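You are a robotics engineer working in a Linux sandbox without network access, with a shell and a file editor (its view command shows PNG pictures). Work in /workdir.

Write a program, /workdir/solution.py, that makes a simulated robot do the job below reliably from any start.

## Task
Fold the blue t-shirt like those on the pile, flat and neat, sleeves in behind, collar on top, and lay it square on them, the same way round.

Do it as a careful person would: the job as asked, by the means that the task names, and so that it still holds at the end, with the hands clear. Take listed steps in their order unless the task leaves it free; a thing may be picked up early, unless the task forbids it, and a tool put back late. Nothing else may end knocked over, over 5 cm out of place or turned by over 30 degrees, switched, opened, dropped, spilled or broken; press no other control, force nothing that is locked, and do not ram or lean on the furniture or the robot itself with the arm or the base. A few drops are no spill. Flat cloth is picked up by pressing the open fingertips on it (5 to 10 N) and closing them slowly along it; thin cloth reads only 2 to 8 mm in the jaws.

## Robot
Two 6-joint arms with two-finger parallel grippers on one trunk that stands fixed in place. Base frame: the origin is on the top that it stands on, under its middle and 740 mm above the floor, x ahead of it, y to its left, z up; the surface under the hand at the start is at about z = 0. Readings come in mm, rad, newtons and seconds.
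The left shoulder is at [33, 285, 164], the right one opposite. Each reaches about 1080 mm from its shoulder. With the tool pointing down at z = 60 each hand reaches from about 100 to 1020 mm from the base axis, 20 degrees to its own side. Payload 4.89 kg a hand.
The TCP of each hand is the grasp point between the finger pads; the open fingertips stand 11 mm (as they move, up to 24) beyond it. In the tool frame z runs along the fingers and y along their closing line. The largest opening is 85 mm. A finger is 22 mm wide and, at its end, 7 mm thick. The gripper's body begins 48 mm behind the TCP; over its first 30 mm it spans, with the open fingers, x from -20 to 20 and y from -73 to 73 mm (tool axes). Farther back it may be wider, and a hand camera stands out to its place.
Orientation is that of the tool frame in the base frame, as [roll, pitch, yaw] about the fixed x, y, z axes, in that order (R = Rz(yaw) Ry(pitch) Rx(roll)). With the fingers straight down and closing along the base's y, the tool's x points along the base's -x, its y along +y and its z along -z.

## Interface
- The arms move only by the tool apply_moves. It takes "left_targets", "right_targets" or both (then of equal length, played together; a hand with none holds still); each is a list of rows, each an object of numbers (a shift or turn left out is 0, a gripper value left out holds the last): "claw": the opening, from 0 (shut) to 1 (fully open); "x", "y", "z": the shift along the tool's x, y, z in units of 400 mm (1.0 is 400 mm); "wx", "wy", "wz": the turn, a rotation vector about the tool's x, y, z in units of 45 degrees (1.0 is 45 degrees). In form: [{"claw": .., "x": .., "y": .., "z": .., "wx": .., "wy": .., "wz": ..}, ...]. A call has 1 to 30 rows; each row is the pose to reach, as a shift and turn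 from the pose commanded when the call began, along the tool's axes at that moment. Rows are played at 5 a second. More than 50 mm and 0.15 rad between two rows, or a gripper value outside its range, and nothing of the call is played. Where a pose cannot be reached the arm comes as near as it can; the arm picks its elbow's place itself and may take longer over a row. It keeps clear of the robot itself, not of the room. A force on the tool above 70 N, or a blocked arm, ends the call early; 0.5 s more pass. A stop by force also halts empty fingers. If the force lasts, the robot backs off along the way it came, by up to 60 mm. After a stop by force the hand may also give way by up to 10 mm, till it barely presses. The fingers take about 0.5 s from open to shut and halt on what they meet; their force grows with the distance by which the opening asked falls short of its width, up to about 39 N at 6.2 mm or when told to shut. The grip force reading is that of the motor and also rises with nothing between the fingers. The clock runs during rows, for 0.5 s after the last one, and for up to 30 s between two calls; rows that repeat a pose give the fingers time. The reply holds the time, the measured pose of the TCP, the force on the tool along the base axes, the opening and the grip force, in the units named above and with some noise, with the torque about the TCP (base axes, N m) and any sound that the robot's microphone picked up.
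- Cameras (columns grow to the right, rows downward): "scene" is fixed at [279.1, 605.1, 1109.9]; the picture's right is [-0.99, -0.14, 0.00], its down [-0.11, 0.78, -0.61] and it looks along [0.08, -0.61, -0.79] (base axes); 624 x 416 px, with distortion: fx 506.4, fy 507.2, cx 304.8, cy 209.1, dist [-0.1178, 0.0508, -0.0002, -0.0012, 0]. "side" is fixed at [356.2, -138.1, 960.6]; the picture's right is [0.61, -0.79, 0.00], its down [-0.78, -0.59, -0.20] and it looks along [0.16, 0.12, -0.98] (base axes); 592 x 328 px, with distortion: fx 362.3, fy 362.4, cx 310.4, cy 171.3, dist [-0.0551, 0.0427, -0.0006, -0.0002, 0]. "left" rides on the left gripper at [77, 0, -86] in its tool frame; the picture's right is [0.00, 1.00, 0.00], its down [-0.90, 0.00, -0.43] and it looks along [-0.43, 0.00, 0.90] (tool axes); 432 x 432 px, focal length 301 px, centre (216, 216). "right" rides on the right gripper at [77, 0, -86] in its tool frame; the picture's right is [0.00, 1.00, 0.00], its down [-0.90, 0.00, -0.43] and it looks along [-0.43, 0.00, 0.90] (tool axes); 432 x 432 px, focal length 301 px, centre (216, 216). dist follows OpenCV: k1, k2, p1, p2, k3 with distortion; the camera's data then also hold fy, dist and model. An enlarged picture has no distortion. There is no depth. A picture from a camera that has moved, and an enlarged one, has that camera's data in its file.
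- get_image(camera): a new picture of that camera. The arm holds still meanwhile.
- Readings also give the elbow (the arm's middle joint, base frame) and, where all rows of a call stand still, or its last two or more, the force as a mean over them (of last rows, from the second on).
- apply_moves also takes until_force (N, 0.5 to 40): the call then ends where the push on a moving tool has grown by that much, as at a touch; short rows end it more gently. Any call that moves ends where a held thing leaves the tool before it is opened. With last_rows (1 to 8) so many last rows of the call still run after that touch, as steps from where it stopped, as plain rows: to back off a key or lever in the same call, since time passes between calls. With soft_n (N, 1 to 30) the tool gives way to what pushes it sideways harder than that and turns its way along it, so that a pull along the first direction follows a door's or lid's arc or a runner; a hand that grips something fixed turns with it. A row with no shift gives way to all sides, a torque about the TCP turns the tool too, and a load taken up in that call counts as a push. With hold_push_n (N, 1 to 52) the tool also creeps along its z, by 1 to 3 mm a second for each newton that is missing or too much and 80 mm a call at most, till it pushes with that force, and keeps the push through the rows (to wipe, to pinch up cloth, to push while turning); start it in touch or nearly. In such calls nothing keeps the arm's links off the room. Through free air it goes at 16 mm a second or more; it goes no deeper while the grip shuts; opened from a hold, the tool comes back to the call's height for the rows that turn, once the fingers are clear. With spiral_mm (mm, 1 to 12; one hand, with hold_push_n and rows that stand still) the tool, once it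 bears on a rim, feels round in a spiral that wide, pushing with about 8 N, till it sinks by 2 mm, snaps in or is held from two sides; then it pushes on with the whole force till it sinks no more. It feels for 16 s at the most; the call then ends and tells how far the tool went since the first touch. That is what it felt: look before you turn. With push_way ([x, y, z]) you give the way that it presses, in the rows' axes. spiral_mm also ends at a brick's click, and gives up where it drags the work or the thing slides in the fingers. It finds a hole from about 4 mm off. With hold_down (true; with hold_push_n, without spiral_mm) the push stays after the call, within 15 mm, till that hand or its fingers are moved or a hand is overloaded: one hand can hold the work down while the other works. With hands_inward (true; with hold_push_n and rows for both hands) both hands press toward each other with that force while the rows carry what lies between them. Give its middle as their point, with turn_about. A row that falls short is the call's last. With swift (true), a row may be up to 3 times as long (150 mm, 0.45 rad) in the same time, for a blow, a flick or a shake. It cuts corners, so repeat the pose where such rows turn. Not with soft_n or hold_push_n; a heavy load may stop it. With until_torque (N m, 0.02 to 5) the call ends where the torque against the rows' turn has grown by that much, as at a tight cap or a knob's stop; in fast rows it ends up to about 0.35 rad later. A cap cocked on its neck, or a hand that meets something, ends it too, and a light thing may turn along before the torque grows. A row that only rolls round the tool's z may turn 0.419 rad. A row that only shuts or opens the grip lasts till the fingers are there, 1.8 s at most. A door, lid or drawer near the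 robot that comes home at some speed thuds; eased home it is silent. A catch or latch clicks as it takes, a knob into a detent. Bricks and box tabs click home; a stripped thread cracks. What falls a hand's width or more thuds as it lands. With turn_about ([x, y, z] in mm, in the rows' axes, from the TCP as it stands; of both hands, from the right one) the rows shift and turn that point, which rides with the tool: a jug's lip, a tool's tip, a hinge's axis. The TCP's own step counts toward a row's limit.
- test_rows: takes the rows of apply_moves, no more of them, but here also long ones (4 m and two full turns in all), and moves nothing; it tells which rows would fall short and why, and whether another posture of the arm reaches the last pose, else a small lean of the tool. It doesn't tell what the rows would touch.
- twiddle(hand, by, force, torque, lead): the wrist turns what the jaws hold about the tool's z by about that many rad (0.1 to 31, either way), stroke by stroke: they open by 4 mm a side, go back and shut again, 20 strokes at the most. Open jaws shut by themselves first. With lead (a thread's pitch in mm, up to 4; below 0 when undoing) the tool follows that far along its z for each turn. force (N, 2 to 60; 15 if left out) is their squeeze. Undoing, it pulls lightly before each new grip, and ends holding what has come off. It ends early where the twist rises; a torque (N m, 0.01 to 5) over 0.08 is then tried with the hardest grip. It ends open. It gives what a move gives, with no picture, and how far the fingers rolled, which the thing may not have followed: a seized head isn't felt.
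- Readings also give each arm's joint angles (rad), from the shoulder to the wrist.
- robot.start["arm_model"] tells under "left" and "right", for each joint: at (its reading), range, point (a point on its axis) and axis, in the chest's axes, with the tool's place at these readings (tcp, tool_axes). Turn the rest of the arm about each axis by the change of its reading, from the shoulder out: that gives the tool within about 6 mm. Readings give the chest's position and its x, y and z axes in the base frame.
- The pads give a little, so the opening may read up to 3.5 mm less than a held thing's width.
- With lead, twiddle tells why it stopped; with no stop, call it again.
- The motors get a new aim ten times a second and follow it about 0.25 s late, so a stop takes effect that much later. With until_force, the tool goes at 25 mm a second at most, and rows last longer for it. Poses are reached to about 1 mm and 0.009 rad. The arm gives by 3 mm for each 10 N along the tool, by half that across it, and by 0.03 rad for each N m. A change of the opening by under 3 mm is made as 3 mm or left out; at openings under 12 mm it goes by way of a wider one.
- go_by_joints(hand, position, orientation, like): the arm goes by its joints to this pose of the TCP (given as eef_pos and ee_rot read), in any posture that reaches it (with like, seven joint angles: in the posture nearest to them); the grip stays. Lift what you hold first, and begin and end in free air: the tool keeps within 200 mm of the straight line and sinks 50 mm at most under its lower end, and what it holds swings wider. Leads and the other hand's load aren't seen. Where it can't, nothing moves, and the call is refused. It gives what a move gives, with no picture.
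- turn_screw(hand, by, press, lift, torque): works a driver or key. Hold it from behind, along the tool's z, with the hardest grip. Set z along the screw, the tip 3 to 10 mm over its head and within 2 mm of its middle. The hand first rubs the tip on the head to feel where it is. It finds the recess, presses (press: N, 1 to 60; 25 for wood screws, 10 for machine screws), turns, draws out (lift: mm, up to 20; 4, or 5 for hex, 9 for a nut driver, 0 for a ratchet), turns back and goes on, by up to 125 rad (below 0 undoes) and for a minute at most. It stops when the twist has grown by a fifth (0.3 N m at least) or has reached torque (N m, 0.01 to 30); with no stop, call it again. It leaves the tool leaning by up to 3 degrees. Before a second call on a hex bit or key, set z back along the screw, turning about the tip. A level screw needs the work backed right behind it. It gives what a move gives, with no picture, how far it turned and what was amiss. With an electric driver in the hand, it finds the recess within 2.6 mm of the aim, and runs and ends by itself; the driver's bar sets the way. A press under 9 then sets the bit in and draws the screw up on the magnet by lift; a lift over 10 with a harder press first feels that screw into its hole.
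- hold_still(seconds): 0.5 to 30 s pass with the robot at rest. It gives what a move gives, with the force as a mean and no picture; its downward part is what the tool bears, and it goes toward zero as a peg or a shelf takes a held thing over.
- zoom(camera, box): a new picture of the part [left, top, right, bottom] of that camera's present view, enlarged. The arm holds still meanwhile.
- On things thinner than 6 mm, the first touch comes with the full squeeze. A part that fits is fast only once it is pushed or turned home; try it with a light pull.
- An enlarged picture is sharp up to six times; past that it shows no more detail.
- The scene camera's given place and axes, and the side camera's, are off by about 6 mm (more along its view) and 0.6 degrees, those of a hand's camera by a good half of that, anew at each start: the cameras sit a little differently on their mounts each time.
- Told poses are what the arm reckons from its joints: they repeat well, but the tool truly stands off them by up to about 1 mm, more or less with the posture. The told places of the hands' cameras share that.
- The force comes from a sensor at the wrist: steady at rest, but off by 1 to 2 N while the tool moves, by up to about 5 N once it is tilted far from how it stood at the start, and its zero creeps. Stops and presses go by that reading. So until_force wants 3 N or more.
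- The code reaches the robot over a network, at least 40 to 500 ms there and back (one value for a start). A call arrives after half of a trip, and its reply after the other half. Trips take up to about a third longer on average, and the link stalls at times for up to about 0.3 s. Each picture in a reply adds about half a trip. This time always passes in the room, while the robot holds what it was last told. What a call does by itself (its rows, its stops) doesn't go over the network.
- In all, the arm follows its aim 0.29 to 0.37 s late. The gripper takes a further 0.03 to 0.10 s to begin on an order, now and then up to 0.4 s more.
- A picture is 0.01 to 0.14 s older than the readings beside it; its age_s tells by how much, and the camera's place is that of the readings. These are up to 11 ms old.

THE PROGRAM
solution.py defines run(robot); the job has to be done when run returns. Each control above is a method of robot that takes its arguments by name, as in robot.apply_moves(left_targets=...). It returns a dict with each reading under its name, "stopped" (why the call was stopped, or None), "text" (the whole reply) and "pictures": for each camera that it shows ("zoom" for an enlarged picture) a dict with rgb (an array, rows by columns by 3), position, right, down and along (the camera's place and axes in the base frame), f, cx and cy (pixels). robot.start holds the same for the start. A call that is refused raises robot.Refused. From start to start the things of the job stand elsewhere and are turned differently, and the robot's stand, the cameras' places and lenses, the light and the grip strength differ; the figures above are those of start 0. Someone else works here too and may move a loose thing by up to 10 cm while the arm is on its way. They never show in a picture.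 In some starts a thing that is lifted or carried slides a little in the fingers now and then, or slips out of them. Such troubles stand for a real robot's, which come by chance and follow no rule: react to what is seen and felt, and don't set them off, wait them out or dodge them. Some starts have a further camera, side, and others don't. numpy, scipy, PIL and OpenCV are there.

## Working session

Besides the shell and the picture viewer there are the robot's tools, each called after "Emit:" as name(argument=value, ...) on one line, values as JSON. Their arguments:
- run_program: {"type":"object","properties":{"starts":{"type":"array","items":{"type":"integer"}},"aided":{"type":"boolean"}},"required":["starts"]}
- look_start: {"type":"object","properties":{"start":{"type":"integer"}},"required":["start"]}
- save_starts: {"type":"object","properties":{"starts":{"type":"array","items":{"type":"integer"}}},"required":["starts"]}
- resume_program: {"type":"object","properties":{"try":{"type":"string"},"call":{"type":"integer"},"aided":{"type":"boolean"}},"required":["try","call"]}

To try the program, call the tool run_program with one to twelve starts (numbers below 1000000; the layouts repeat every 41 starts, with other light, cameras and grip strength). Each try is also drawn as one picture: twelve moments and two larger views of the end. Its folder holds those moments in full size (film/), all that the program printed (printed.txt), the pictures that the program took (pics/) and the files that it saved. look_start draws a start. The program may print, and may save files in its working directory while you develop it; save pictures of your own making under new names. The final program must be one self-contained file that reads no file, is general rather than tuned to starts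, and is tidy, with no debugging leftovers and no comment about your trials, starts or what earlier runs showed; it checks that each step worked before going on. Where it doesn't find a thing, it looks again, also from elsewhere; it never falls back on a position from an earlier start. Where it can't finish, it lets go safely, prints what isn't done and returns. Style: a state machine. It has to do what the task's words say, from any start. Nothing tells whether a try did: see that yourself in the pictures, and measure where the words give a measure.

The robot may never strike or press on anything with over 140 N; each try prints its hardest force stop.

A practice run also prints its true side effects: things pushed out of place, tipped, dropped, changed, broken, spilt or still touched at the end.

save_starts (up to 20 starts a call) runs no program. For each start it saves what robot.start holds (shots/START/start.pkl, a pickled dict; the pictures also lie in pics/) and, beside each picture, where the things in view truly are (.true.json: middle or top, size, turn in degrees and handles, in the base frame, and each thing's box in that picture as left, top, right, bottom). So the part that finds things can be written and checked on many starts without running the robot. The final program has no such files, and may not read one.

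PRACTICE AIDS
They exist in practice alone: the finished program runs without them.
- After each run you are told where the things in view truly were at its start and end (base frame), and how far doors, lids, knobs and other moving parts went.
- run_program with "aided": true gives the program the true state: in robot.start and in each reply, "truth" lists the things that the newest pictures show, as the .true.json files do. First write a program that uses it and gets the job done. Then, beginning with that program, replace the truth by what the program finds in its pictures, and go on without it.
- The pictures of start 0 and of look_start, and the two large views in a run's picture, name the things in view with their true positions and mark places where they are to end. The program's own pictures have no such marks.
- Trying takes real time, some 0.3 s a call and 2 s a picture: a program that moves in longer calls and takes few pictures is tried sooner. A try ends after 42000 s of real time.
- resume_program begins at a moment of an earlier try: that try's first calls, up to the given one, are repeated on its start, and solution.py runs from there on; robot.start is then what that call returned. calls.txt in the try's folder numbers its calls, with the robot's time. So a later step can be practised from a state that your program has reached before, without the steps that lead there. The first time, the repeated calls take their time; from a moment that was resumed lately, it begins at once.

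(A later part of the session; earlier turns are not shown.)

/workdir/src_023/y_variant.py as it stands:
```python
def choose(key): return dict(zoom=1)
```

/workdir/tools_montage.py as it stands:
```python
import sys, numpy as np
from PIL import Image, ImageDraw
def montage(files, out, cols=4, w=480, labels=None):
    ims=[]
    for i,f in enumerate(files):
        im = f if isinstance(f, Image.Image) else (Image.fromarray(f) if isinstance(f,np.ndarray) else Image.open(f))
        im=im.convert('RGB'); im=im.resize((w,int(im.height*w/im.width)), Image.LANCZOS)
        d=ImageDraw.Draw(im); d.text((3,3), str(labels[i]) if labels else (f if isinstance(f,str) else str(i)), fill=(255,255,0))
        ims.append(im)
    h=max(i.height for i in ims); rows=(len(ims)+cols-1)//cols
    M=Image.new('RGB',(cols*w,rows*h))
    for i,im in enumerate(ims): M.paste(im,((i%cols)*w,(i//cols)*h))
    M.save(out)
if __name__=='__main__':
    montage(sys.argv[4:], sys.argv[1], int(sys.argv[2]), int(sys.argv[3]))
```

```bash
cd /workdir && ls runs | tail -15 && ls runs/025_start303 runs/025_start303/film runs/025_start303/pics && cat runs/025_start303/printed.txt && tail -40 runs/025_start303/dev.log | cut -c1-260
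```

```text
024_start237
024_start35
024_start41
025_start290
025_start295
025_start299
025_start300
025_start301
025_start303
025_start304
025_start307
025_start308
025_start313
025_start315
025_start41
runs/025_start303:
calls.txt
dev.log
film
film.png
pics
printed.txt
solution.py

runs/025_start303/film:
00_0s.png
01_10s.png
02_28s.png
03_40s.png
04_57s.png
05_77s.png
06_90s.png
07_116s.png
08_131s.png
09_148s.png
10_179s.png
11_191s.png

runs/025_start303/pics:
000_left.json
000_left.png
000_right.json
000_right.png
000_scene.json
000_scene.png
000_side.json
000_side.png
002_left.json
002_left.png
003_right.json
003_right.png
004_scene.json
004_scene.png
005_side.json
005_side.png
008_left.json
008_left.png
012_left.json
012_left.png
016_right.json
016_right.png
020_right.json
020_right.png
023_right.json
023_right.png
027_right.json
027_right.png
031_left.json
031_left.png
035_left.json
035_left.png
036_right.json
036_right.png
051_left.json
051_left.png
056_left.json
056_left.png
057_right.json
057_right.png
073_left.json
073_left.png
078_left.json
078_left.png
079_right.json
079_right.png
096_right.json
096_right.png
100_right.json
100_right.png
105_left.json
105_left.png
106_right.json
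106_right.png
124_right.json
124_right.png
Not done: the shirt does not lie neat and square on the pile.
  [68] t=125.2 w=785 n=2  L[462 188  42  -7   3 -91] R[303 192  41  -3  -4  88] err [-0.7  0.1 -2.6][-0.4 -0.3 -3.4] open [3.6 4. ] Fz [-0.8 -0.2]
  [69] t=129.6 w=867 n=18  L[ 448 -183   63   -8   34  -92] R[ 288 -178   62    0  -33   89] err [0.3 0.2 0.2][-1.2  0.4 -0.6] open [3.6 4. ] Fz [ 1.  -0.8]
  [70] t=130.7 w=895 n=2  L[ 448 -192   22   -8   37  -93] R[ 289 -187   22    6  -36   91] err [-0.  -0.4  0.1][ 0.5 -0.2  0.1] open [3.6 4. ] Fz [ 1.7 -0.1]
  [71] t=133.8 w=947 n=7  L[ 447 -202   23   -8    8  -92] R[ 288 -196   22    1   -7   91] err [0.2 0.  0.6][-0.6  0.4 -0.3] open [35.2 35.2] Fz [ 0.2 -0.3]
      TEXT ['left_mean force: [-0.43, -0.02, -0.05]', 'right_mean force: [0.47, 0.2, -0.28]']
  [72] t=135.3 w=969 n=4  L[ 445 -252   22   -7    8  -92] R[ 286 -247   22    1   -7   90] err [ 0.4  0.2 -0.5][-0.   0.1 -0.5] open [35.2 35.2] Fz [-0.3 -0.3]
  [73] t=136.5 w=985 n=2  L[ 445 -252   92   -6    8  -92] R[ 286 -247   93    1   -8   90] err [-0.1 -0.1 -0.2][-0.1 -0.   0.9] open [35.2 35.2] Fz [-0.3 -0.6]
== inspect
  [74] t=140.1 w=992 n=14  L[386 114 261  -3   4  -1] R[ 361 -180  229   13   -4   90] err [-1.1 -0.2  1.3][ 0.4 -0.3 -0.9] open [85.2 85.2] Fz [-0.4 -0.4]
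  [75] t=143.6 w=994 n=14  L[331 480 330   0   0  90] R[ 435 -113  248   26    0   90] err [ 0.8 -0.3  0.2][ 0.5 -0.4  0.1] open [85.2 85.2] Fz [-0.4 -0.2]
  [77] look right w=995
   shirt o [339.9 209.7] h -86.9 {1: (140, 99), -1: (82, 79), 0: (215, 225)} box [ 371.9 -125.1] -89.5 232x187 top 0.0
   misfit [-6.4 -3.3  0.1  2.4  3.2]
== stack
  [78] t=147.9 w=998 n=8  L[331 480 330   0   0  90] R[ 437 -433  267   25    0   90] err [ 0.8 -0.4 -0.1][-0.6  0.1 -0.2] open [85.2 85.2] Fz [0.2 0. ]
  [80] look right w=999
   plan cost 6 margin 9 senses [ 1 -1]
  [81] t=154.4 w=1004 n=13  L[392 137 261   0   3   1] R[ 366 -320  248   13   -3   90] err [ 1.3 -0.1  0.6][0.2 0.  0.1] open [46.  46.4] Fz [-0.3 -0.1]
  [82] t=157.9 w=1006 n=14  L[ 450 -207   70    0    6  -90] R[ 294 -207   67    0   -6   90] err [-0.9 -1.   2.2][-0.5  0.  -0.7] open [46.  46.4] Fz [0.  0.1]
  [84] look left w=1006
  [85] look right w=1007
   close-up clash 0.0
  [86] t=159.8 w=1015 n=3  L[ 451 -206    8    0    6  -89] R[ 295 -206    9    0   -7   90] err [-0.1 -0.  -0.3][0.8 0.4 0.3] open [46.  46.4] Fz [0.5 0.8]
  [87] t=161.1 w=1037 n=3 P L[ 451 -205    2    0    6  -89] R[ 296 -206    4    0   -7   91] err [ 0.2  0.9 -5.9][ 0.2  0.1 -5.1] open [46.4 46.4] Fz [4.6 1.9]
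      TEXT ['left_mean force: [-0.45, 0.39, 2.37]', 'right_mean force: [0.55, 0.62, 1.23]']
  [88] t=163.7 w=1094 n=9 P L[ 450 -185    7    0   14  -90] R[ 296 -186    6    0  -14   91] err [-0.1 -0.1 -0.4][ 0.7  0.3 -2.2] open [6.4 8.4] Fz [7.6 5.6]
  [89] t=165.1 w=1123 n=2  L[ 450 -177   76    0   14  -90] R[ 293 -178   77    0  -14   90] err [-0.4  0.5 -2.7][-1.   0.3 -1.9] open [6. 8.] Fz [-0.4 -1. ]
  [90] t=169.1 w=1200 n=16  L[ 415 -225  263    0   14  -34] R[ 329 -354  263    0  -14  146] err [ 0.1 -0.7 -0.4][ 0.7  0.1 -0.8] open [4.8 7.6] Fz [ 0.2 -0.4]
  [91] t=173.3 w=1288 n=17  L[ 223 -398  265   -2   22   15] R[ 262 -547  264    0  -19 -165] err [ 1.2 -1.3  0.9][ 0.1  0.  -0.2] open [4.4 7.2] Fz [-0.8 -0.1]
  [93] t=179.3 w=1408 n=10  L[ 392 -350  102    0    3   15] R[ 432 -501  103    0   -3 -165] err [-0.3  0.1 -0.3][-0.1  0.1 -0.2] open [4.4 6.8] Fz [-0.3  0.2]
  [94] t=180.6 w=1438 n=2  L[ 412 -345   70    0    0   15] R[ 452 -496   70    0    0 -165] err [-0.4 -0.2  2. ][0.  0.  1.8] open [4.4 7.2] Fz [3.6 5.2]
  [95] t=182.5 w=1476 n=5  L[ 441 -337   61    0    0   15] R[ 481 -488   62    0    0 -165] err [ 0.5  0.5 -1.7][ 0.1 -0.1 -0.5] open [60. 60.] Fz [0.8 5. ]
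      TEXT ['left_mean force: [-1.12, 0.71, 1.42]', 'right_mean force: [-1.02, 0.12, 5.01]']
  [96] t=183.7 w=1492 n=2  L[ 441 -337   88    0    0   15] R[ 481 -488   86    0    0 -165] err [-0.2  0.1  0.3][-0.2 -0.6 -1.4] open [60. 60.] Fz [-0.5 -0.2]
  [97] t=184.9 w=1498 n=2  L[ 441 -337  157    0    0   15] R[ 480 -487  158    0    0 -165] err [ 0.1 -0.4 -0.7][-0.4  0.9  0.4] open [60. 60.] Fz [-0.5 -0.6]
   pile o [  43.8 -516. ] h 14.1 {1: (71, 93), -1: (86, 96), 0: (225, 224)} box [ 372.4 -436. ] 14.9 228x183 top 54.3
== verify
  [98] t=189.9 w=1501 n=20  L[330 479 331   0   0  90] R[ 373 -366  288   26    0  180] err [ 0.  -0.9  1.3][ 1.2 -0.8  0.2] open [84.8 84.8] Fz [0.  0.8]
  [100] look right w=1502
Not done: the shirt does not lie neat and square on the pile.
```

```bash
cd /workdir && cat src/e_body.py src/y_variant.py src/z_hooks.py; cat tmp/strips.py tmp/finals.py tmp/grips.py
```

```text
# ---------------------------------------------------------------- moving

class Body:
    """The robot, moved by paths of stances."""
    ROWS_PER_CALL = 24
    MOST_CALLS = 12
    TURN_PER_ROW = 0.125
    PINCH_PUSH = 7.
    EMPTY_BELOW = 1.2

    def __init__(self, robot):
        self.robot = robot
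        self.reading = robot.start
        self.mounts = {}

    def read(self, name):
        return np.array([self.reading[f"{hand}_{name}"] for hand in HANDS], float)

    def frames(self):
        return self.read("eef_pos"), Rotation.from_euler("xyz", self.read("ee_rot")).as_matrix()

    def stance(self):
        tcp, axes = self.frames()
        angles = Rotation.from_matrix(axes @ TOOL_DOWN.T).as_euler("xyz", degrees=True)
        return np.hstack([tcp + FINGER_REACH * axes[..., 2], angles])

    def nearest(self, path):
        """The index of the path's stance that the hands are nearest to."""
        return int(length((path - self.stance())[..., :3]).sum(1).argmin())

    def holding(self):
        return self.read("opening") > self.EMPTY_BELOW

    def look(self, camera):
        return View(self.robot.get_image(camera=camera)["pictures"][camera], self.mounts.get(camera, np.zeros(6)))

    def wait(self, seconds):
        self.reading = self.robot.hold_still(seconds=seconds)

    def rows_along(self, path, openings, step):
        """The stances and openings, a row apart, from where the hands stand through the path."""
        start = self.stance()
        start[:, 5] = path[0, :, 5] + wrap(start[:, 5] - path[0, :, 5])
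        keys = np.concatenate([[start], path])
        tcp, axes = tool_frames(keys)
        shifts = length(np.diff(tcp, axis=0)).max(1)
        turns = np.arccos(np.clip(((axes[1:] * axes[:-1]).sum((-2, -1)) - 1) / 2, -1, 1)).max(1)
        counts = np.maximum(np.ceil(np.maximum(shifts / step, turns / self.TURN_PER_ROW)), 1).astype(int)
        stances = sample(keys, np.concatenate([k + np.arange(1, n + 1) / n for k, n in enumerate(counts)]))
        return stances, np.repeat(np.broadcast_to(openings, len(path)), counts)

    def targets(self, stances, openings):
        (tcp, axes), (goal_tcp, goal_axes) = self.frames(), tool_frames(stances)
        targets = {}
        for k, hand in enumerate(HANDS):
            shifts = (goal_tcp[:, k] - tcp[k]) @ axes[k] / 400
            turns = Rotation.from_matrix(axes[k].T @ goal_axes[:, k]).as_rotvec() / (math.pi / 4)
            rows = np.column_stack([shifts, turns, np.clip(openings / FULL_OPENING, 0, 1)])
            targets[f"{hand}_targets"] = [dict(zip(("x", "y", "z", "wx", "wy", "wz", "claw"), row)) for row in rows.tolist()]
        return targets

    def reaches(self, path, openings):
        """Whether the robot itself finds no fault with the path."""
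        picks = np.unique(np.linspace(0, len(path) - 1, 30).round().astype(int))
        try:
            return "fall short" not in self.robot.test_rows(**self.targets(path[picks], openings[picks]))["text"]
        except self.robot.Refused:
            return True

    def play(self, path, openings, step=45., **options):
        """Moves through the stances, with one opening for each of them or one for all."""
        for _ in range(self.MOST_CALLS):
            path, openings = self.rows_along(path, openings, step)
            count = math.ceil(len(path) / math.ceil(len(path) / self.ROWS_PER_CALL))
            played = self.call(path[:count], openings[:count], options)
            path, openings = path[played:], openings[played:]
            if not len(path):
                return
        raise Setback("the arms do not get on")

    def call(self, stances, openings, options):
        """Plays one call, and tells how many rows ran: one that falls a little short is the last."""
        try:
            self.reading = self.robot.apply_moves(**self.targets(stances, openings), **options)
        except self.robot.Refused as refusal:
            raise Setback(f"a move was refused: {refusal}") from refusal
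        if self.reading["stopped"]:
            raise Setback(f"a move was stopped: {self.reading['stopped']}")
        short = re.search(r"out of reach.*?row (\d+)", self.reading["text"])
        played = min(int(short[1]), len(stances)) if short else len(stances)
        if length(self.read("eef_pos") - tool_frames(stances[played - 1])[0]).max() > 30:
            raise Setback("a move fell short")
        return played

    def pinch(self, grips, senses, opening, drop):
        """Presses the open fingertips on the cloth and sweeps the outer ones up to the inner ones."""
        self.play(np.array([open_jaws(raised(grips, 5 + drop), senses, opening, drop)]), opening, step=22.)
        self.play(np.array([self.stance()] * 3), opening, hold_push_n=self.PINCH_PUSH)
        pressed = grips.copy()
        pressed[:, :3] += (self.stance() - open_jaws(grips, senses, opening, drop))[:, :3]
        rows = np.arange(1, math.ceil((opening - 5) / 5.5) + 2)
        closing = np.array([open_jaws(pressed, senses, width, drop) for width in np.maximum(opening - 5.5 * rows, 5)])
        orders = np.clip(opening - 5.5 * (rows - 1.3), 0, opening)
        self.play(closing, np.where(orders < 12, 0, orders), hold_push_n=self.PINCH_PUSH)

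    def release(self, opened_stance, opening, rows):
        """Opens the jaws over so many rows, on the way to a stance."""
        start, held = self.stance(), self.read("opening").mean()
        start[:, 5] = opened_stance[:, 5] + wrap(start[:, 5] - opened_stance[:, 5])
        ticks = np.arange(1, rows + 3)
        orders = held + (opening - held) * np.clip((ticks - 1.3) / rows, 0, 1)
        self.play(sample(np.array([start, opened_stance]), np.minimum(ticks / rows, 1)), np.where(orders < 12, 0, orders))

def choose(key): return {5938: dict(miss=1), 5988: dict(slip=(1, .35)), 5362: dict(slip=(3, .8)), 5313: dict(slip=(4, .4))}.get(key, {})
_pinch = Body.pinch
def pinch(self, grips, senses, opening, drop):
    if VARIANT.pop("miss", 0):
        grips = grips.copy(); grips[0, :3] += 45 * senses[0] * way(grips[0, 5]); print("   INJECT miss")
    _pinch(self, grips, senses, opening, drop)
Body.pinch = pinch
_carry2 = Job.carry
def carry2(self, held, handling):
    if VARIANT.get("slip", (0,))[0] == self.handlings:
        at = int(VARIANT.pop("slip")[1] * len(held)); body = self.body; play = body.play
        def faulty(path, openings, **k):
            hit = [i for i, p in enumerate(path) if np.allclose(p, held[at])]
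            if not hit: return play(path, openings, **k)
            del body.play; play(path[:hit[0] + 1], openings, **k); print("   INJECT slip")
            self.body.robot.apply_moves(left_targets=[{"claw": .5}] * 5); body.reading = self.body.robot.apply_moves(left_targets=[{"claw": .5, "z": -.1}] * 3 + [{"claw": 0, "z": -.1}] * 4)
            raise Setback("a move was stopped: slipped")
        body.play = faulty
    return _carry2(self, held, handling)
Job.carry = carry2


# ================================================================ development hooks
import time, builtins
_LOG = open('dev.log', 'w')
def print(*a, **k):
    k.pop('flush', None); builtins.print(*a, file=_LOG, flush=True, **k)
    if a and isinstance(a[0], str) and re.match(r'[A-Z_]+:|Not done|The shirt', a[0]): builtins.print(*a)
_T0 = time.time()
_N = [0]
np.set_printoptions(precision=1, suppress=True, linewidth=200)
def _desc(s):
    if s is None: return None
    out = f"o {s.origin[:2]} h {wrap(s.heading):.1f} " + str({k: tuple(np.round(v).astype(int).tolist()) for k, v in s.creases.items()})
    if ACROSS in s.creases:
        m, h, l, w = s.box(); out += f" box {m[:2]} {h:.1f} {l:.0f}x{w:.0f} top {s.top:.1f}"
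    return out
def _truth(rep, piles=False):
    tr = rep.get("truth")
    if not tr: return
    for t in (tr["things"] if isinstance(tr, dict) and "things" in tr else tr):
        if t.get("name") == "blue t-shirt":
            print("      TRUTH", {k: np.array(t[k]).astype(int).tolist() for k in ("corners", "top_z", "neck") if k in t})
        elif piles: print("      TRUTH", t.get("centre"), t.get("yaw"))
_call, _look = Body.call, Body.look
def call(self, stances, openings, options):
    _N[0] += 1
    try: return _call(self, stances, openings, options)
    finally:
        err = self.read("eef_pos") - tool_frames(stances)[0][-1]; st = self.stance()
        print(f"  [{_N[0]}] t={self.reading['t']} w={time.time()-_T0:.0f} n={len(stances)} {'P' if options else ''} L{st[0].round().astype(int)} R{st[1].round().astype(int)} err {err[0]}{err[1]} open {self.read('opening')} Fz {self.read('ft_force')[:, 2]}", flush=True)
        extra = [l for l in self.reading["text"].splitlines() if l.split(":")[0] not in self.robot.start and l.strip() and "joints allow a turn" not in l]
        if extra: print("      TEXT", [l[:330] for l in extra[:3]])
def look(self, camera):
    _N[0] += 1
    rep = self.robot.get_image(camera=camera); self.last_image = rep
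    print(f"  [{_N[0]}] look {camera} w={time.time()-_T0:.0f}", flush=True)
    return View(rep["pictures"][camera], self.mounts.get(camera, np.zeros(6)))
Body.call, Body.look = call, look
def _wrap(name):
    f = getattr(Job, name)
    def g(self):
        print(f"== {name}", flush=True)
        state = f(self)
        if name in ("survey", "measure_pile", "stack"): print("   pile", _desc(self.pile))
        if name in ("survey", "inspect"): print("   shirt", _desc(self.shirt))
        if name == "calibrate": print("   mounts", {h: np.round(m, 2).tolist() for h, m in self.body.mounts.items()})
        if name == "inspect": print("   misfit", np.percentile(self.shirt.outside(self.edges), [0.5, 5, 50, 95, 99.5]))
        if name in ("inspect", "verify", "measure_pile"): _truth(self.body.last_image, name != "inspect")
        return state
    setattr(Job, name, g)
for _n in "survey calibrate measure_pile inspect fold_side fold_across stack verify recover".split(): _wrap(_n)
_handling = Planner.handling
def handling(self, *a, **k):
    p = _handling(self, *a, **k); print(f"   plan cost {p.cost:.0f} margin {p.margin:.0f} senses {p.senses}"); return p
Planner.handling = handling
_differs = Chart.differs_from
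def differs(self, other, near):
    a = _differs(self, other, near); print("   close-up clash", a); return a
Chart.differs_from = differs
def reaches(self, path, openings):
    picks = np.unique(np.linspace(0, len(path) - 1, 30).round().astype(int))
    try: text = self.robot.test_rows(**self.targets(path[picks], openings[picks]))["text"]
    except self.robot.Refused as e: text = "refused " + str(e)
    _N[0] += 1
    if "every row" not in text: print("   TEST", text[:400])
    return "fall short" not in text
Body.reaches = reaches
VARIANT = {}
_run = run
def run(robot):
    key = int(round(robot.start["left_eef_pos"][0] * 10))
    VARIANT.update(choose(key)); print("VARIANT", VARIANT)
    _run(robot)
_carry = Job.carry
def carry(self, held, handling):
    self.body.pile_middle = self.pile.middle()
    return _carry(self, held, handling)
Job.carry = carry
_wait = Body.wait
def wait(self, seconds):
    _wait(self, seconds); _N[0] += 1
    pic = self.robot.start["pictures"]["scene"]; d = self.stance()[:, :3].mean(0) * (1, 1, 0.5) - pic["position"]
    x, y = (pic["f"] * (d @ pic[a]) / (d @ pic["along"]) + pic[c] for a, c in (("right", "cx"), ("down", "cy")))
    h, w = pic["rgb"].shape[:2]; x, y = np.clip(x, 60, w - 60), np.clip(y, 60, h - 60)
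    if VARIANT.get("zoom"):
        shots = [self.robot.zoom(camera="scene", box=[int(x - 60), int(y - 60), int(x + 60), int(y + 60)])["pictures"]["zoom"]["rgb"] for _ in range(1)]
        print(f"  [{_N[0]}] look zoom")
        cv2.imwrite("hang.png", np.hstack(shots)[..., ::-1])
Body.wait = wait
"""strips.py n run_glob...: the first inspection with n creases of each try"""
import sys
N=int(sys.argv[1]); A=sys.argv[2:]
__name__='x'
exec(open('tmp/stages.py').read())
tiles=[];S=460 if N<3 else 300
for run in sorted(r for a in A for r in glob.glob('runs/'+a)):
    L=[(f,s) for st,f,s in pictures(run) if st=='inspect' and s is not None and len(s.creases)==N]
    if not L: continue
    f,s=L[0]; im,P,res=ortho(loadpic(f),s.middle(),s.heading,245 if N<3 else 135,s.edge_height(),S)
    im=np.ascontiguousarray(im[:,100:-100] if N<3 else im[:,20:-20])
    g=im.astype('f4'); im=np.clip(g+1.2*(g-cv2.GaussianBlur(g,(0,0),5)),0,255).astype('u1')
    cv2.putText(im,run[14:],(4,14),0,.45,(255,255,255),1); tiles.append(im)
while len(tiles)%6: tiles.append(np.zeros_like(tiles[0]))
Image.fromarray(np.vstack([np.hstack(tiles[i:i+6]) for i in range(0,len(tiles),6)])).save('tmp/m1.png')
"""finals.py run_glob...: the end of each try from above, with the pile's true-size box"""
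import sys
A=sys.argv[1:]
__name__='x'
exec(open('tmp/stages.py').read())
tiles=[];S=400
for run in sorted(r for a in A for r in glob.glob('runs/'+a)):
    L=pictures(run); piles=[s for st,f,s in L if s is not None and s.top]; fs=[f for st,f,s in L if st=='verify']
    if not fs: continue
    m,h,l,w=piles[-1].box(); im,P,res=ortho(loadpic(fs[-1]),m,h,150,78,S)
    u,v=(P-m)@way(h),(P-m)@way(h+90); d=np.maximum(np.abs(u)-114.5,np.abs(v)-94.5)
    im[(np.abs(d)<res*.5)&((np.indices((S,S)).sum(0)//4)%2==0)]=(255,255,0)
    cv2.putText(im,run[5:],(4,14),0,.45,(255,255,255),1); tiles.append(im[:,20:-20] if 0 else im)
while len(tiles)%4: tiles.append(np.zeros_like(tiles[0]))
Image.fromarray(np.vstack([np.hstack(tiles[i:i+4]) for i in range(0,len(tiles),4)])).save('tmp/m1.png')
import glob,re,os,sys
for run in sorted(r for a in sys.argv[1:] for r in glob.glob('runs/'+a)):
    f=run+('/dev.log' if os.path.exists(run+'/dev.log') else '/printed.txt'); T=[l for l in open(f) if 'TEXT' not in l]; out=[]
    for k,l in enumerate(T):
        if ' P ' in l and ' n=3 ' not in l:
            g=lambda l:re.search(r'open \[(.*?)\]',l)[1].split() if 'open [' in l else ['-','-']
            r=lambda l:[int(x.split()[3]) for x in re.findall(r'[LR]\[(.*?)\]',l)]
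            try: dr=[b-a for a,b in zip(r(l),r(T[k+3]))]
            except: dr=[]
            out.append('/'.join(g(T[k+1]))+(f' r{r(l)}d{dr}' if dr and max(map(abs,dr+r(l)))>9 else ''))
    print(run[5:],' | '.join(out[:4]))
```

```bash
cd /workdir && export OMP_NUM_THREADS=1 && python3 tmp/finals.py '025_*' && cp tmp/m1.png tmp/m_fin.png && python3 tmp/strips.py 3 '025_*' && cp tmp/m1.png tmp/m_str.png; for r in runs/02[345]_*; do echo -n "$r "; awk '/== stack/{f=1} f' $r/dev.log | grep -v TEXT | grep -A7 ' P .*' | grep -o 'open \[[^]]*\]' | sed -n 2,8p | tr -d 'open' | tr '\n' ' '; echo; done
```

```text
runs/023_start207  [7.6 7.6]  [6.4 6.9]  [6.4 6.9]  [6.4 6.4]  [6.4 6.4]  [6.9 6.9]  [60.7 61.2] 
runs/023_start209  [6.7 9. ]  [6.1 9. ]  [6.1 8.3]  [6.1 8. ]  [6.1 8. ]  [6.4 8. ]  [62.1 61.4] 
runs/023_start212  [6.8 9.6]  [6.5 9.1]  [6.5 8.3]  [6.5 7.3]  [6.  7.3]  [6.5 7.3]  [60.8 64. ] 
runs/023_start224  [6.8 7.6]  [5.9 7.2]  [4.9 7.2]  [4.3 6.8]  [4.3 6.8]  [4.9 6.8]  [60.5 62.5] 
runs/023_start227  [7.5 8.1]  [6.7 7.2]  [6.4 7.2]  [6.4 6.7]  [6.4 6.7]  [6.7 7.2]  [60.9 61.2] 
runs/023_start228  [7.6 6.8]  [6.5 6.5]  [6.1 6.5]  [6.1 6.5]  [4.3 6.5]  [4.7 6.5]  [60.5 60.1] 
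runs/023_start229  [8.8 6.6]  [8.4 6.3]  [8.  6.3]  [8.  6.3]  [8.  6.3]  [60.5 60.9]  [59.8 60.9] 
runs/023_start230  [7.6 7.3]  [6.9 6.3]  [6.9 6.3]  [6.3 6.3]  [6.3 6.3]  [6.3 6.3]  [60.1 63.4] 
runs/023_start232  [8.  7.6]  [6.7 6.7]  [6.7 6.7]  [6.3 6.7]  [6.3 6.3]  [7.1 6.7]  [60.9 61.1] 
runs/023_start233  [6.8 7.7]  [6.4 6.8]  [6.4 6.8]  [5.9 6.8]  [5.9 6.8]  [5.9 7.3]  [60.1 60.7] 
runs/023_start237  [7.2 8.4]  [6.4 7.2]  [6.4 7.2]  [6.  6.8]  [6.  6.8]  [6.4 7.2]  [60.  59.6] 
runs/023_start240  [6.8 6.4]  [6. 6.]  [6.  4.8]  [6.  4.4]  [5.6 4.4]  [6.4 4.4]  [61.6 60.8] 
runs/024_start0  [6.6 7.3]  [6.3 6.6]  [6.3 6.6]  [5.9 6.3]  [4.9 6.3]  [4.9 6.6]  [61.2 60.9] 
runs/024_start207  [8.7 9.2]  [8.1 9.2]  [7.6 8.7]  [7.6 8.5]  [7.6 8.1]  [8.1 8.1]  [60.5 60.7] 
runs/024_start212  [8.1 6.5]  [7.3 6. ]  [7.3 6. ]  [6.8 6. ]  [6.5 5.7]  [6.8 6. ]  [62.9 64.7] 
runs/024_start216  [7.5 7.5]  [7.1 6.8]  [7.1 6.8]  [7.1 6.5]  [7.1 6.5]  [7.5 6.5]  [60.9 60.5] 
runs/024_start224  [7.2 7.6]  [6.5 7.2]  [6.5 6.8]  [6.5 6.8]  [6.5 6.8]  [59.9 62.5]  [59.9 60.5] 
runs/024_start227  [8.7 8.4]  [8.1 7.2]  [8.1 6.7]  [7.5 6.7]  [7.5 6.7]  [8.1 7.5]  [60.9 61.2] 
runs/024_start23  [8.4 7.5]  [6.7 6.7]  [6.7 6.7]  [0.  6.7]  [46.1 44.4]  [46.1 46.1]  [7.2 2.9] 
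runs/024_start230  [6.9 6.9]  [6.9 6.3]  [6.3 5.9]  [6.3 5.9]  [6.9 5.9]  [61.7 63.7]  [60.4 60.7] 
runs/024_start235  [8.4 7.1]  [6.9 6.9]  [6.9 6.4]  [6.4 6.4]  [6.4 6.4]  [7.1 6.9]  [60.1 60.3] 
runs/024_start237  [7.6 8. ]  [6.8 7.2]  [6.8 7.2]  [6.4 6.8]  [6.4 6.8]  [6.8 7.2]  [60.4 61.2] 
runs/024_start35  [8.  7.1]  [7.6 7.1]  [7.1 6.7]  [6.3 6.1]  [6.3 5.7]  [6.7 5.7]  [60.1 60.5] 
runs/024_start41 
runs/025_start290  [7.3 8.1]  [6.7 7.3]  [6.4 6.7]  [6.4 6.7]  [6.4 7.3]  [61.3 60.8]  [60.5 60.8] 
runs/025_start295  [7.  6.4]  [6.1 6.1]  [6.1 5.8]  [6.1 5.8]  [6.4 6.4]  [60.8 60.8]  [60.5 60.5] 
runs/025_start299  [6.8 8.4]  [6.5 7.1]  [5.9 6.8]  [5.6 6.5]  [5.6 6.5]  [5.6 6.5]  [60.8 60.5] 
runs/025_start300  [8.  7.6]  [6.4 6.4]  [6.4 6. ]  [6.4 4.4]  [6.  4.4]  [6.8 4.4]  [60.  60.8] 
runs/025_start301  [7.2 7.6]  [6.5 7.2]  [6.1 7.2]  [6.1 7.2]  [6.1 6.8]  [6.8 7.2]  [60.4 60. ] 
runs/025_start303  [6.4 8.4]  [6. 8.]  [4.8 7.6]  [4.4 7.2]  [4.4 6.8]  [4.4 7.2]  [60. 60.] 
runs/025_start304  [6. 8.]  [6.  6.8]  [5.2 6.8]  [4.8 6.4]  [4.8 6.4]  [4.8 6.4]  [60.8 60. ] 
runs/025_start307  [8.1 7.3]  [7.5 6.5]  [7.3 6. ]  [6.8 6. ]  [6.8 6. ]  [7.3 6.8]  [60.1 60.8] 
runs/025_start308  [8.  6.8]  [7.2 6.5]  [6.8 6.5]  [6.8 6.5]  [6.5 6.1]  [6.8 6.5]  [60.4 60.8] 
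runs/025_start313  [6.8 7.6]  [5.  6.8]  [5.  6.8]  [5.  6.8]  [5.  6.5]  [5.  6.8]  [60.8 60.8] 
runs/025_start315  [6.8 7.2]  [6.5 6.5]  [6.1 6.5]  [5.5 6.1]  [5.5 6.1]  [5.5 6.5]  [60.4 61.2] 
runs/025_start41  [7.3 7.7]  [6.4 7.3]  [6.4 6.8]  [6.4 6.4]  [6.4 5.9]  [6.8 6.4]  [60.7 61.2] 
```

View /workdir/tmp/m_fin.png

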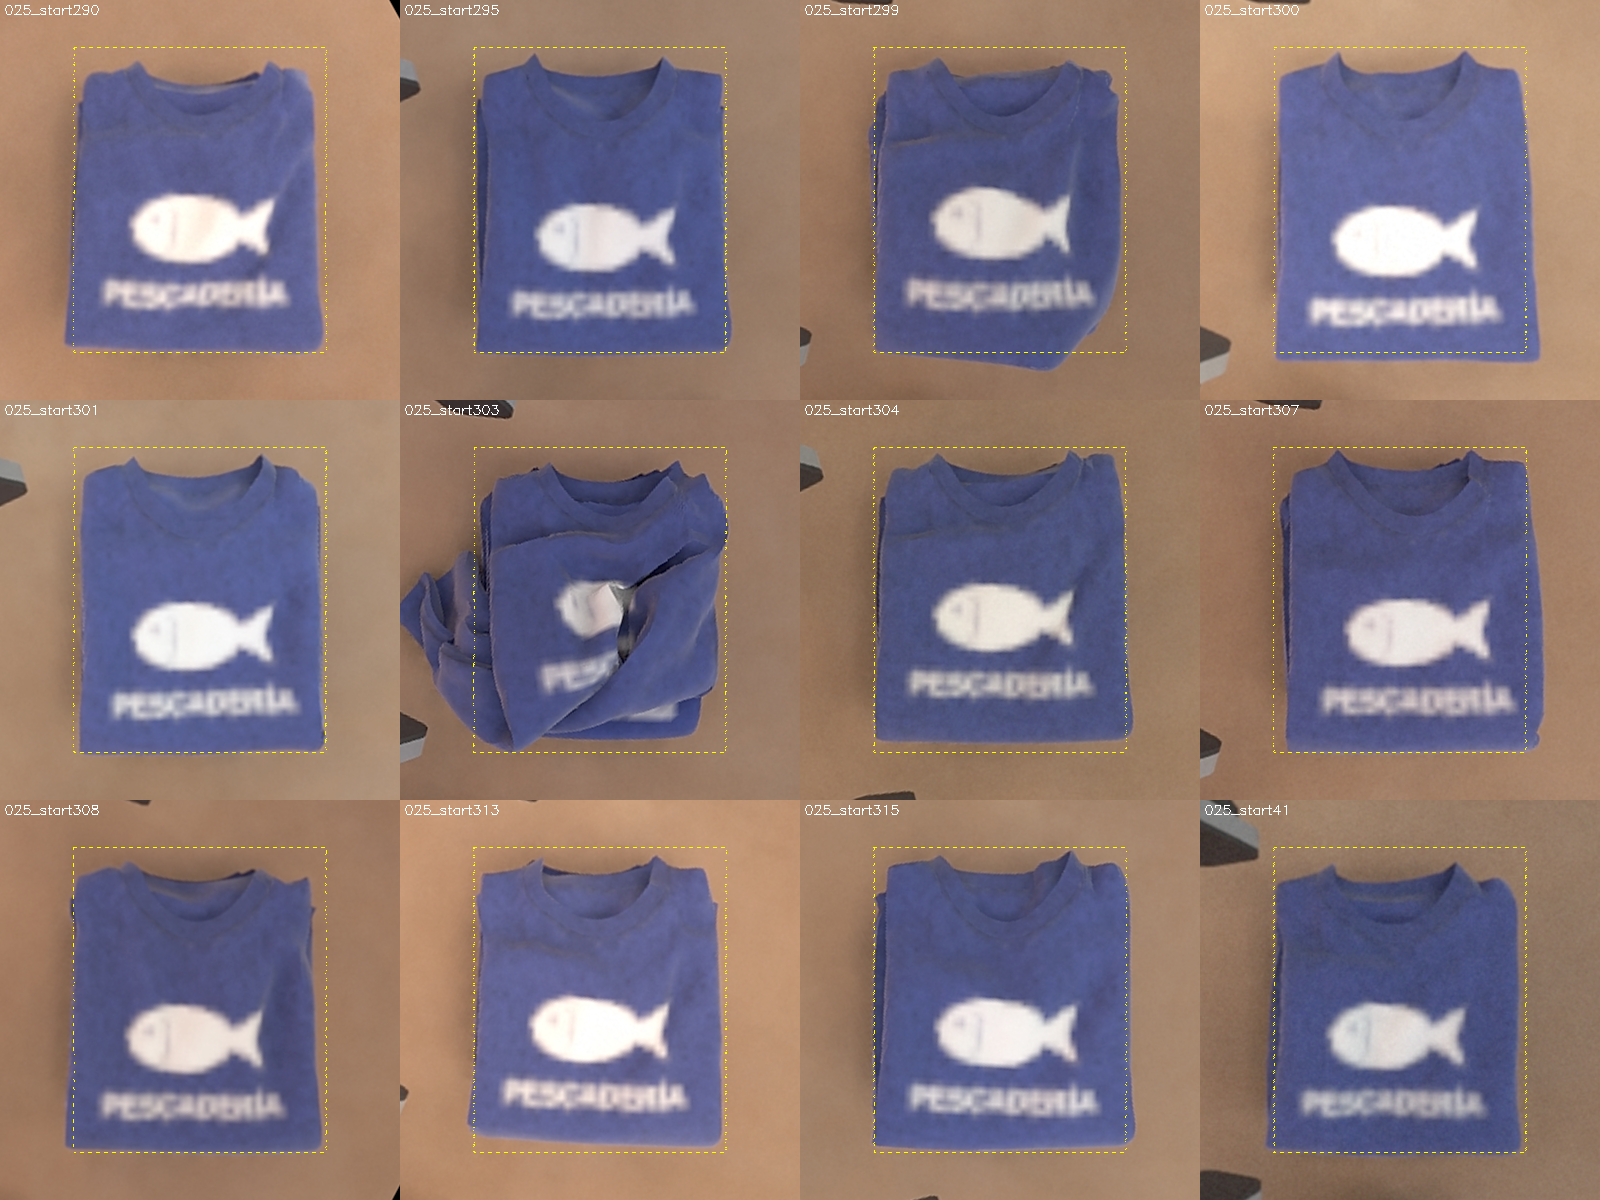

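View /workdir/tmp/m_str.png

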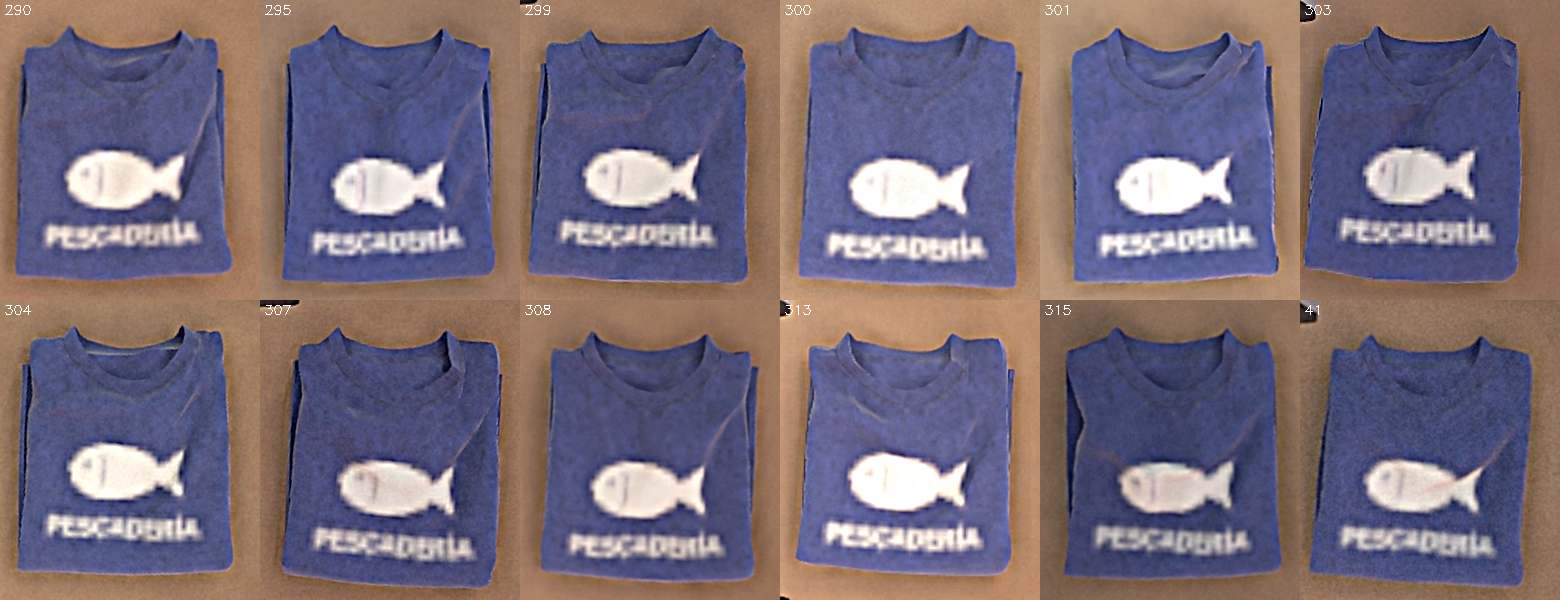

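```bash
cd /workdir && ls runs/025_start299/film && python3 tools_montage.py tmp/m1.png 3 530 runs/025_start303/film/09* runs/025_start303/film/10* runs/025_start303/film/11* runs/025_start299/film/09* runs/025_start299/film/10* runs/025_start299/film/11* runs/025_start303/pics/105_left.png runs/025_start303/pics/106_right.png runs/025_start303/pics/096_right.png
```

```text
00_0s.png
01_11s.png
02_28s.png
03_44s.png
04_59s.png
05_79s.png
06_93s.png
07_118s.png
08_133s.png
09_149s.png
10_179s.png
11_193s.png
```

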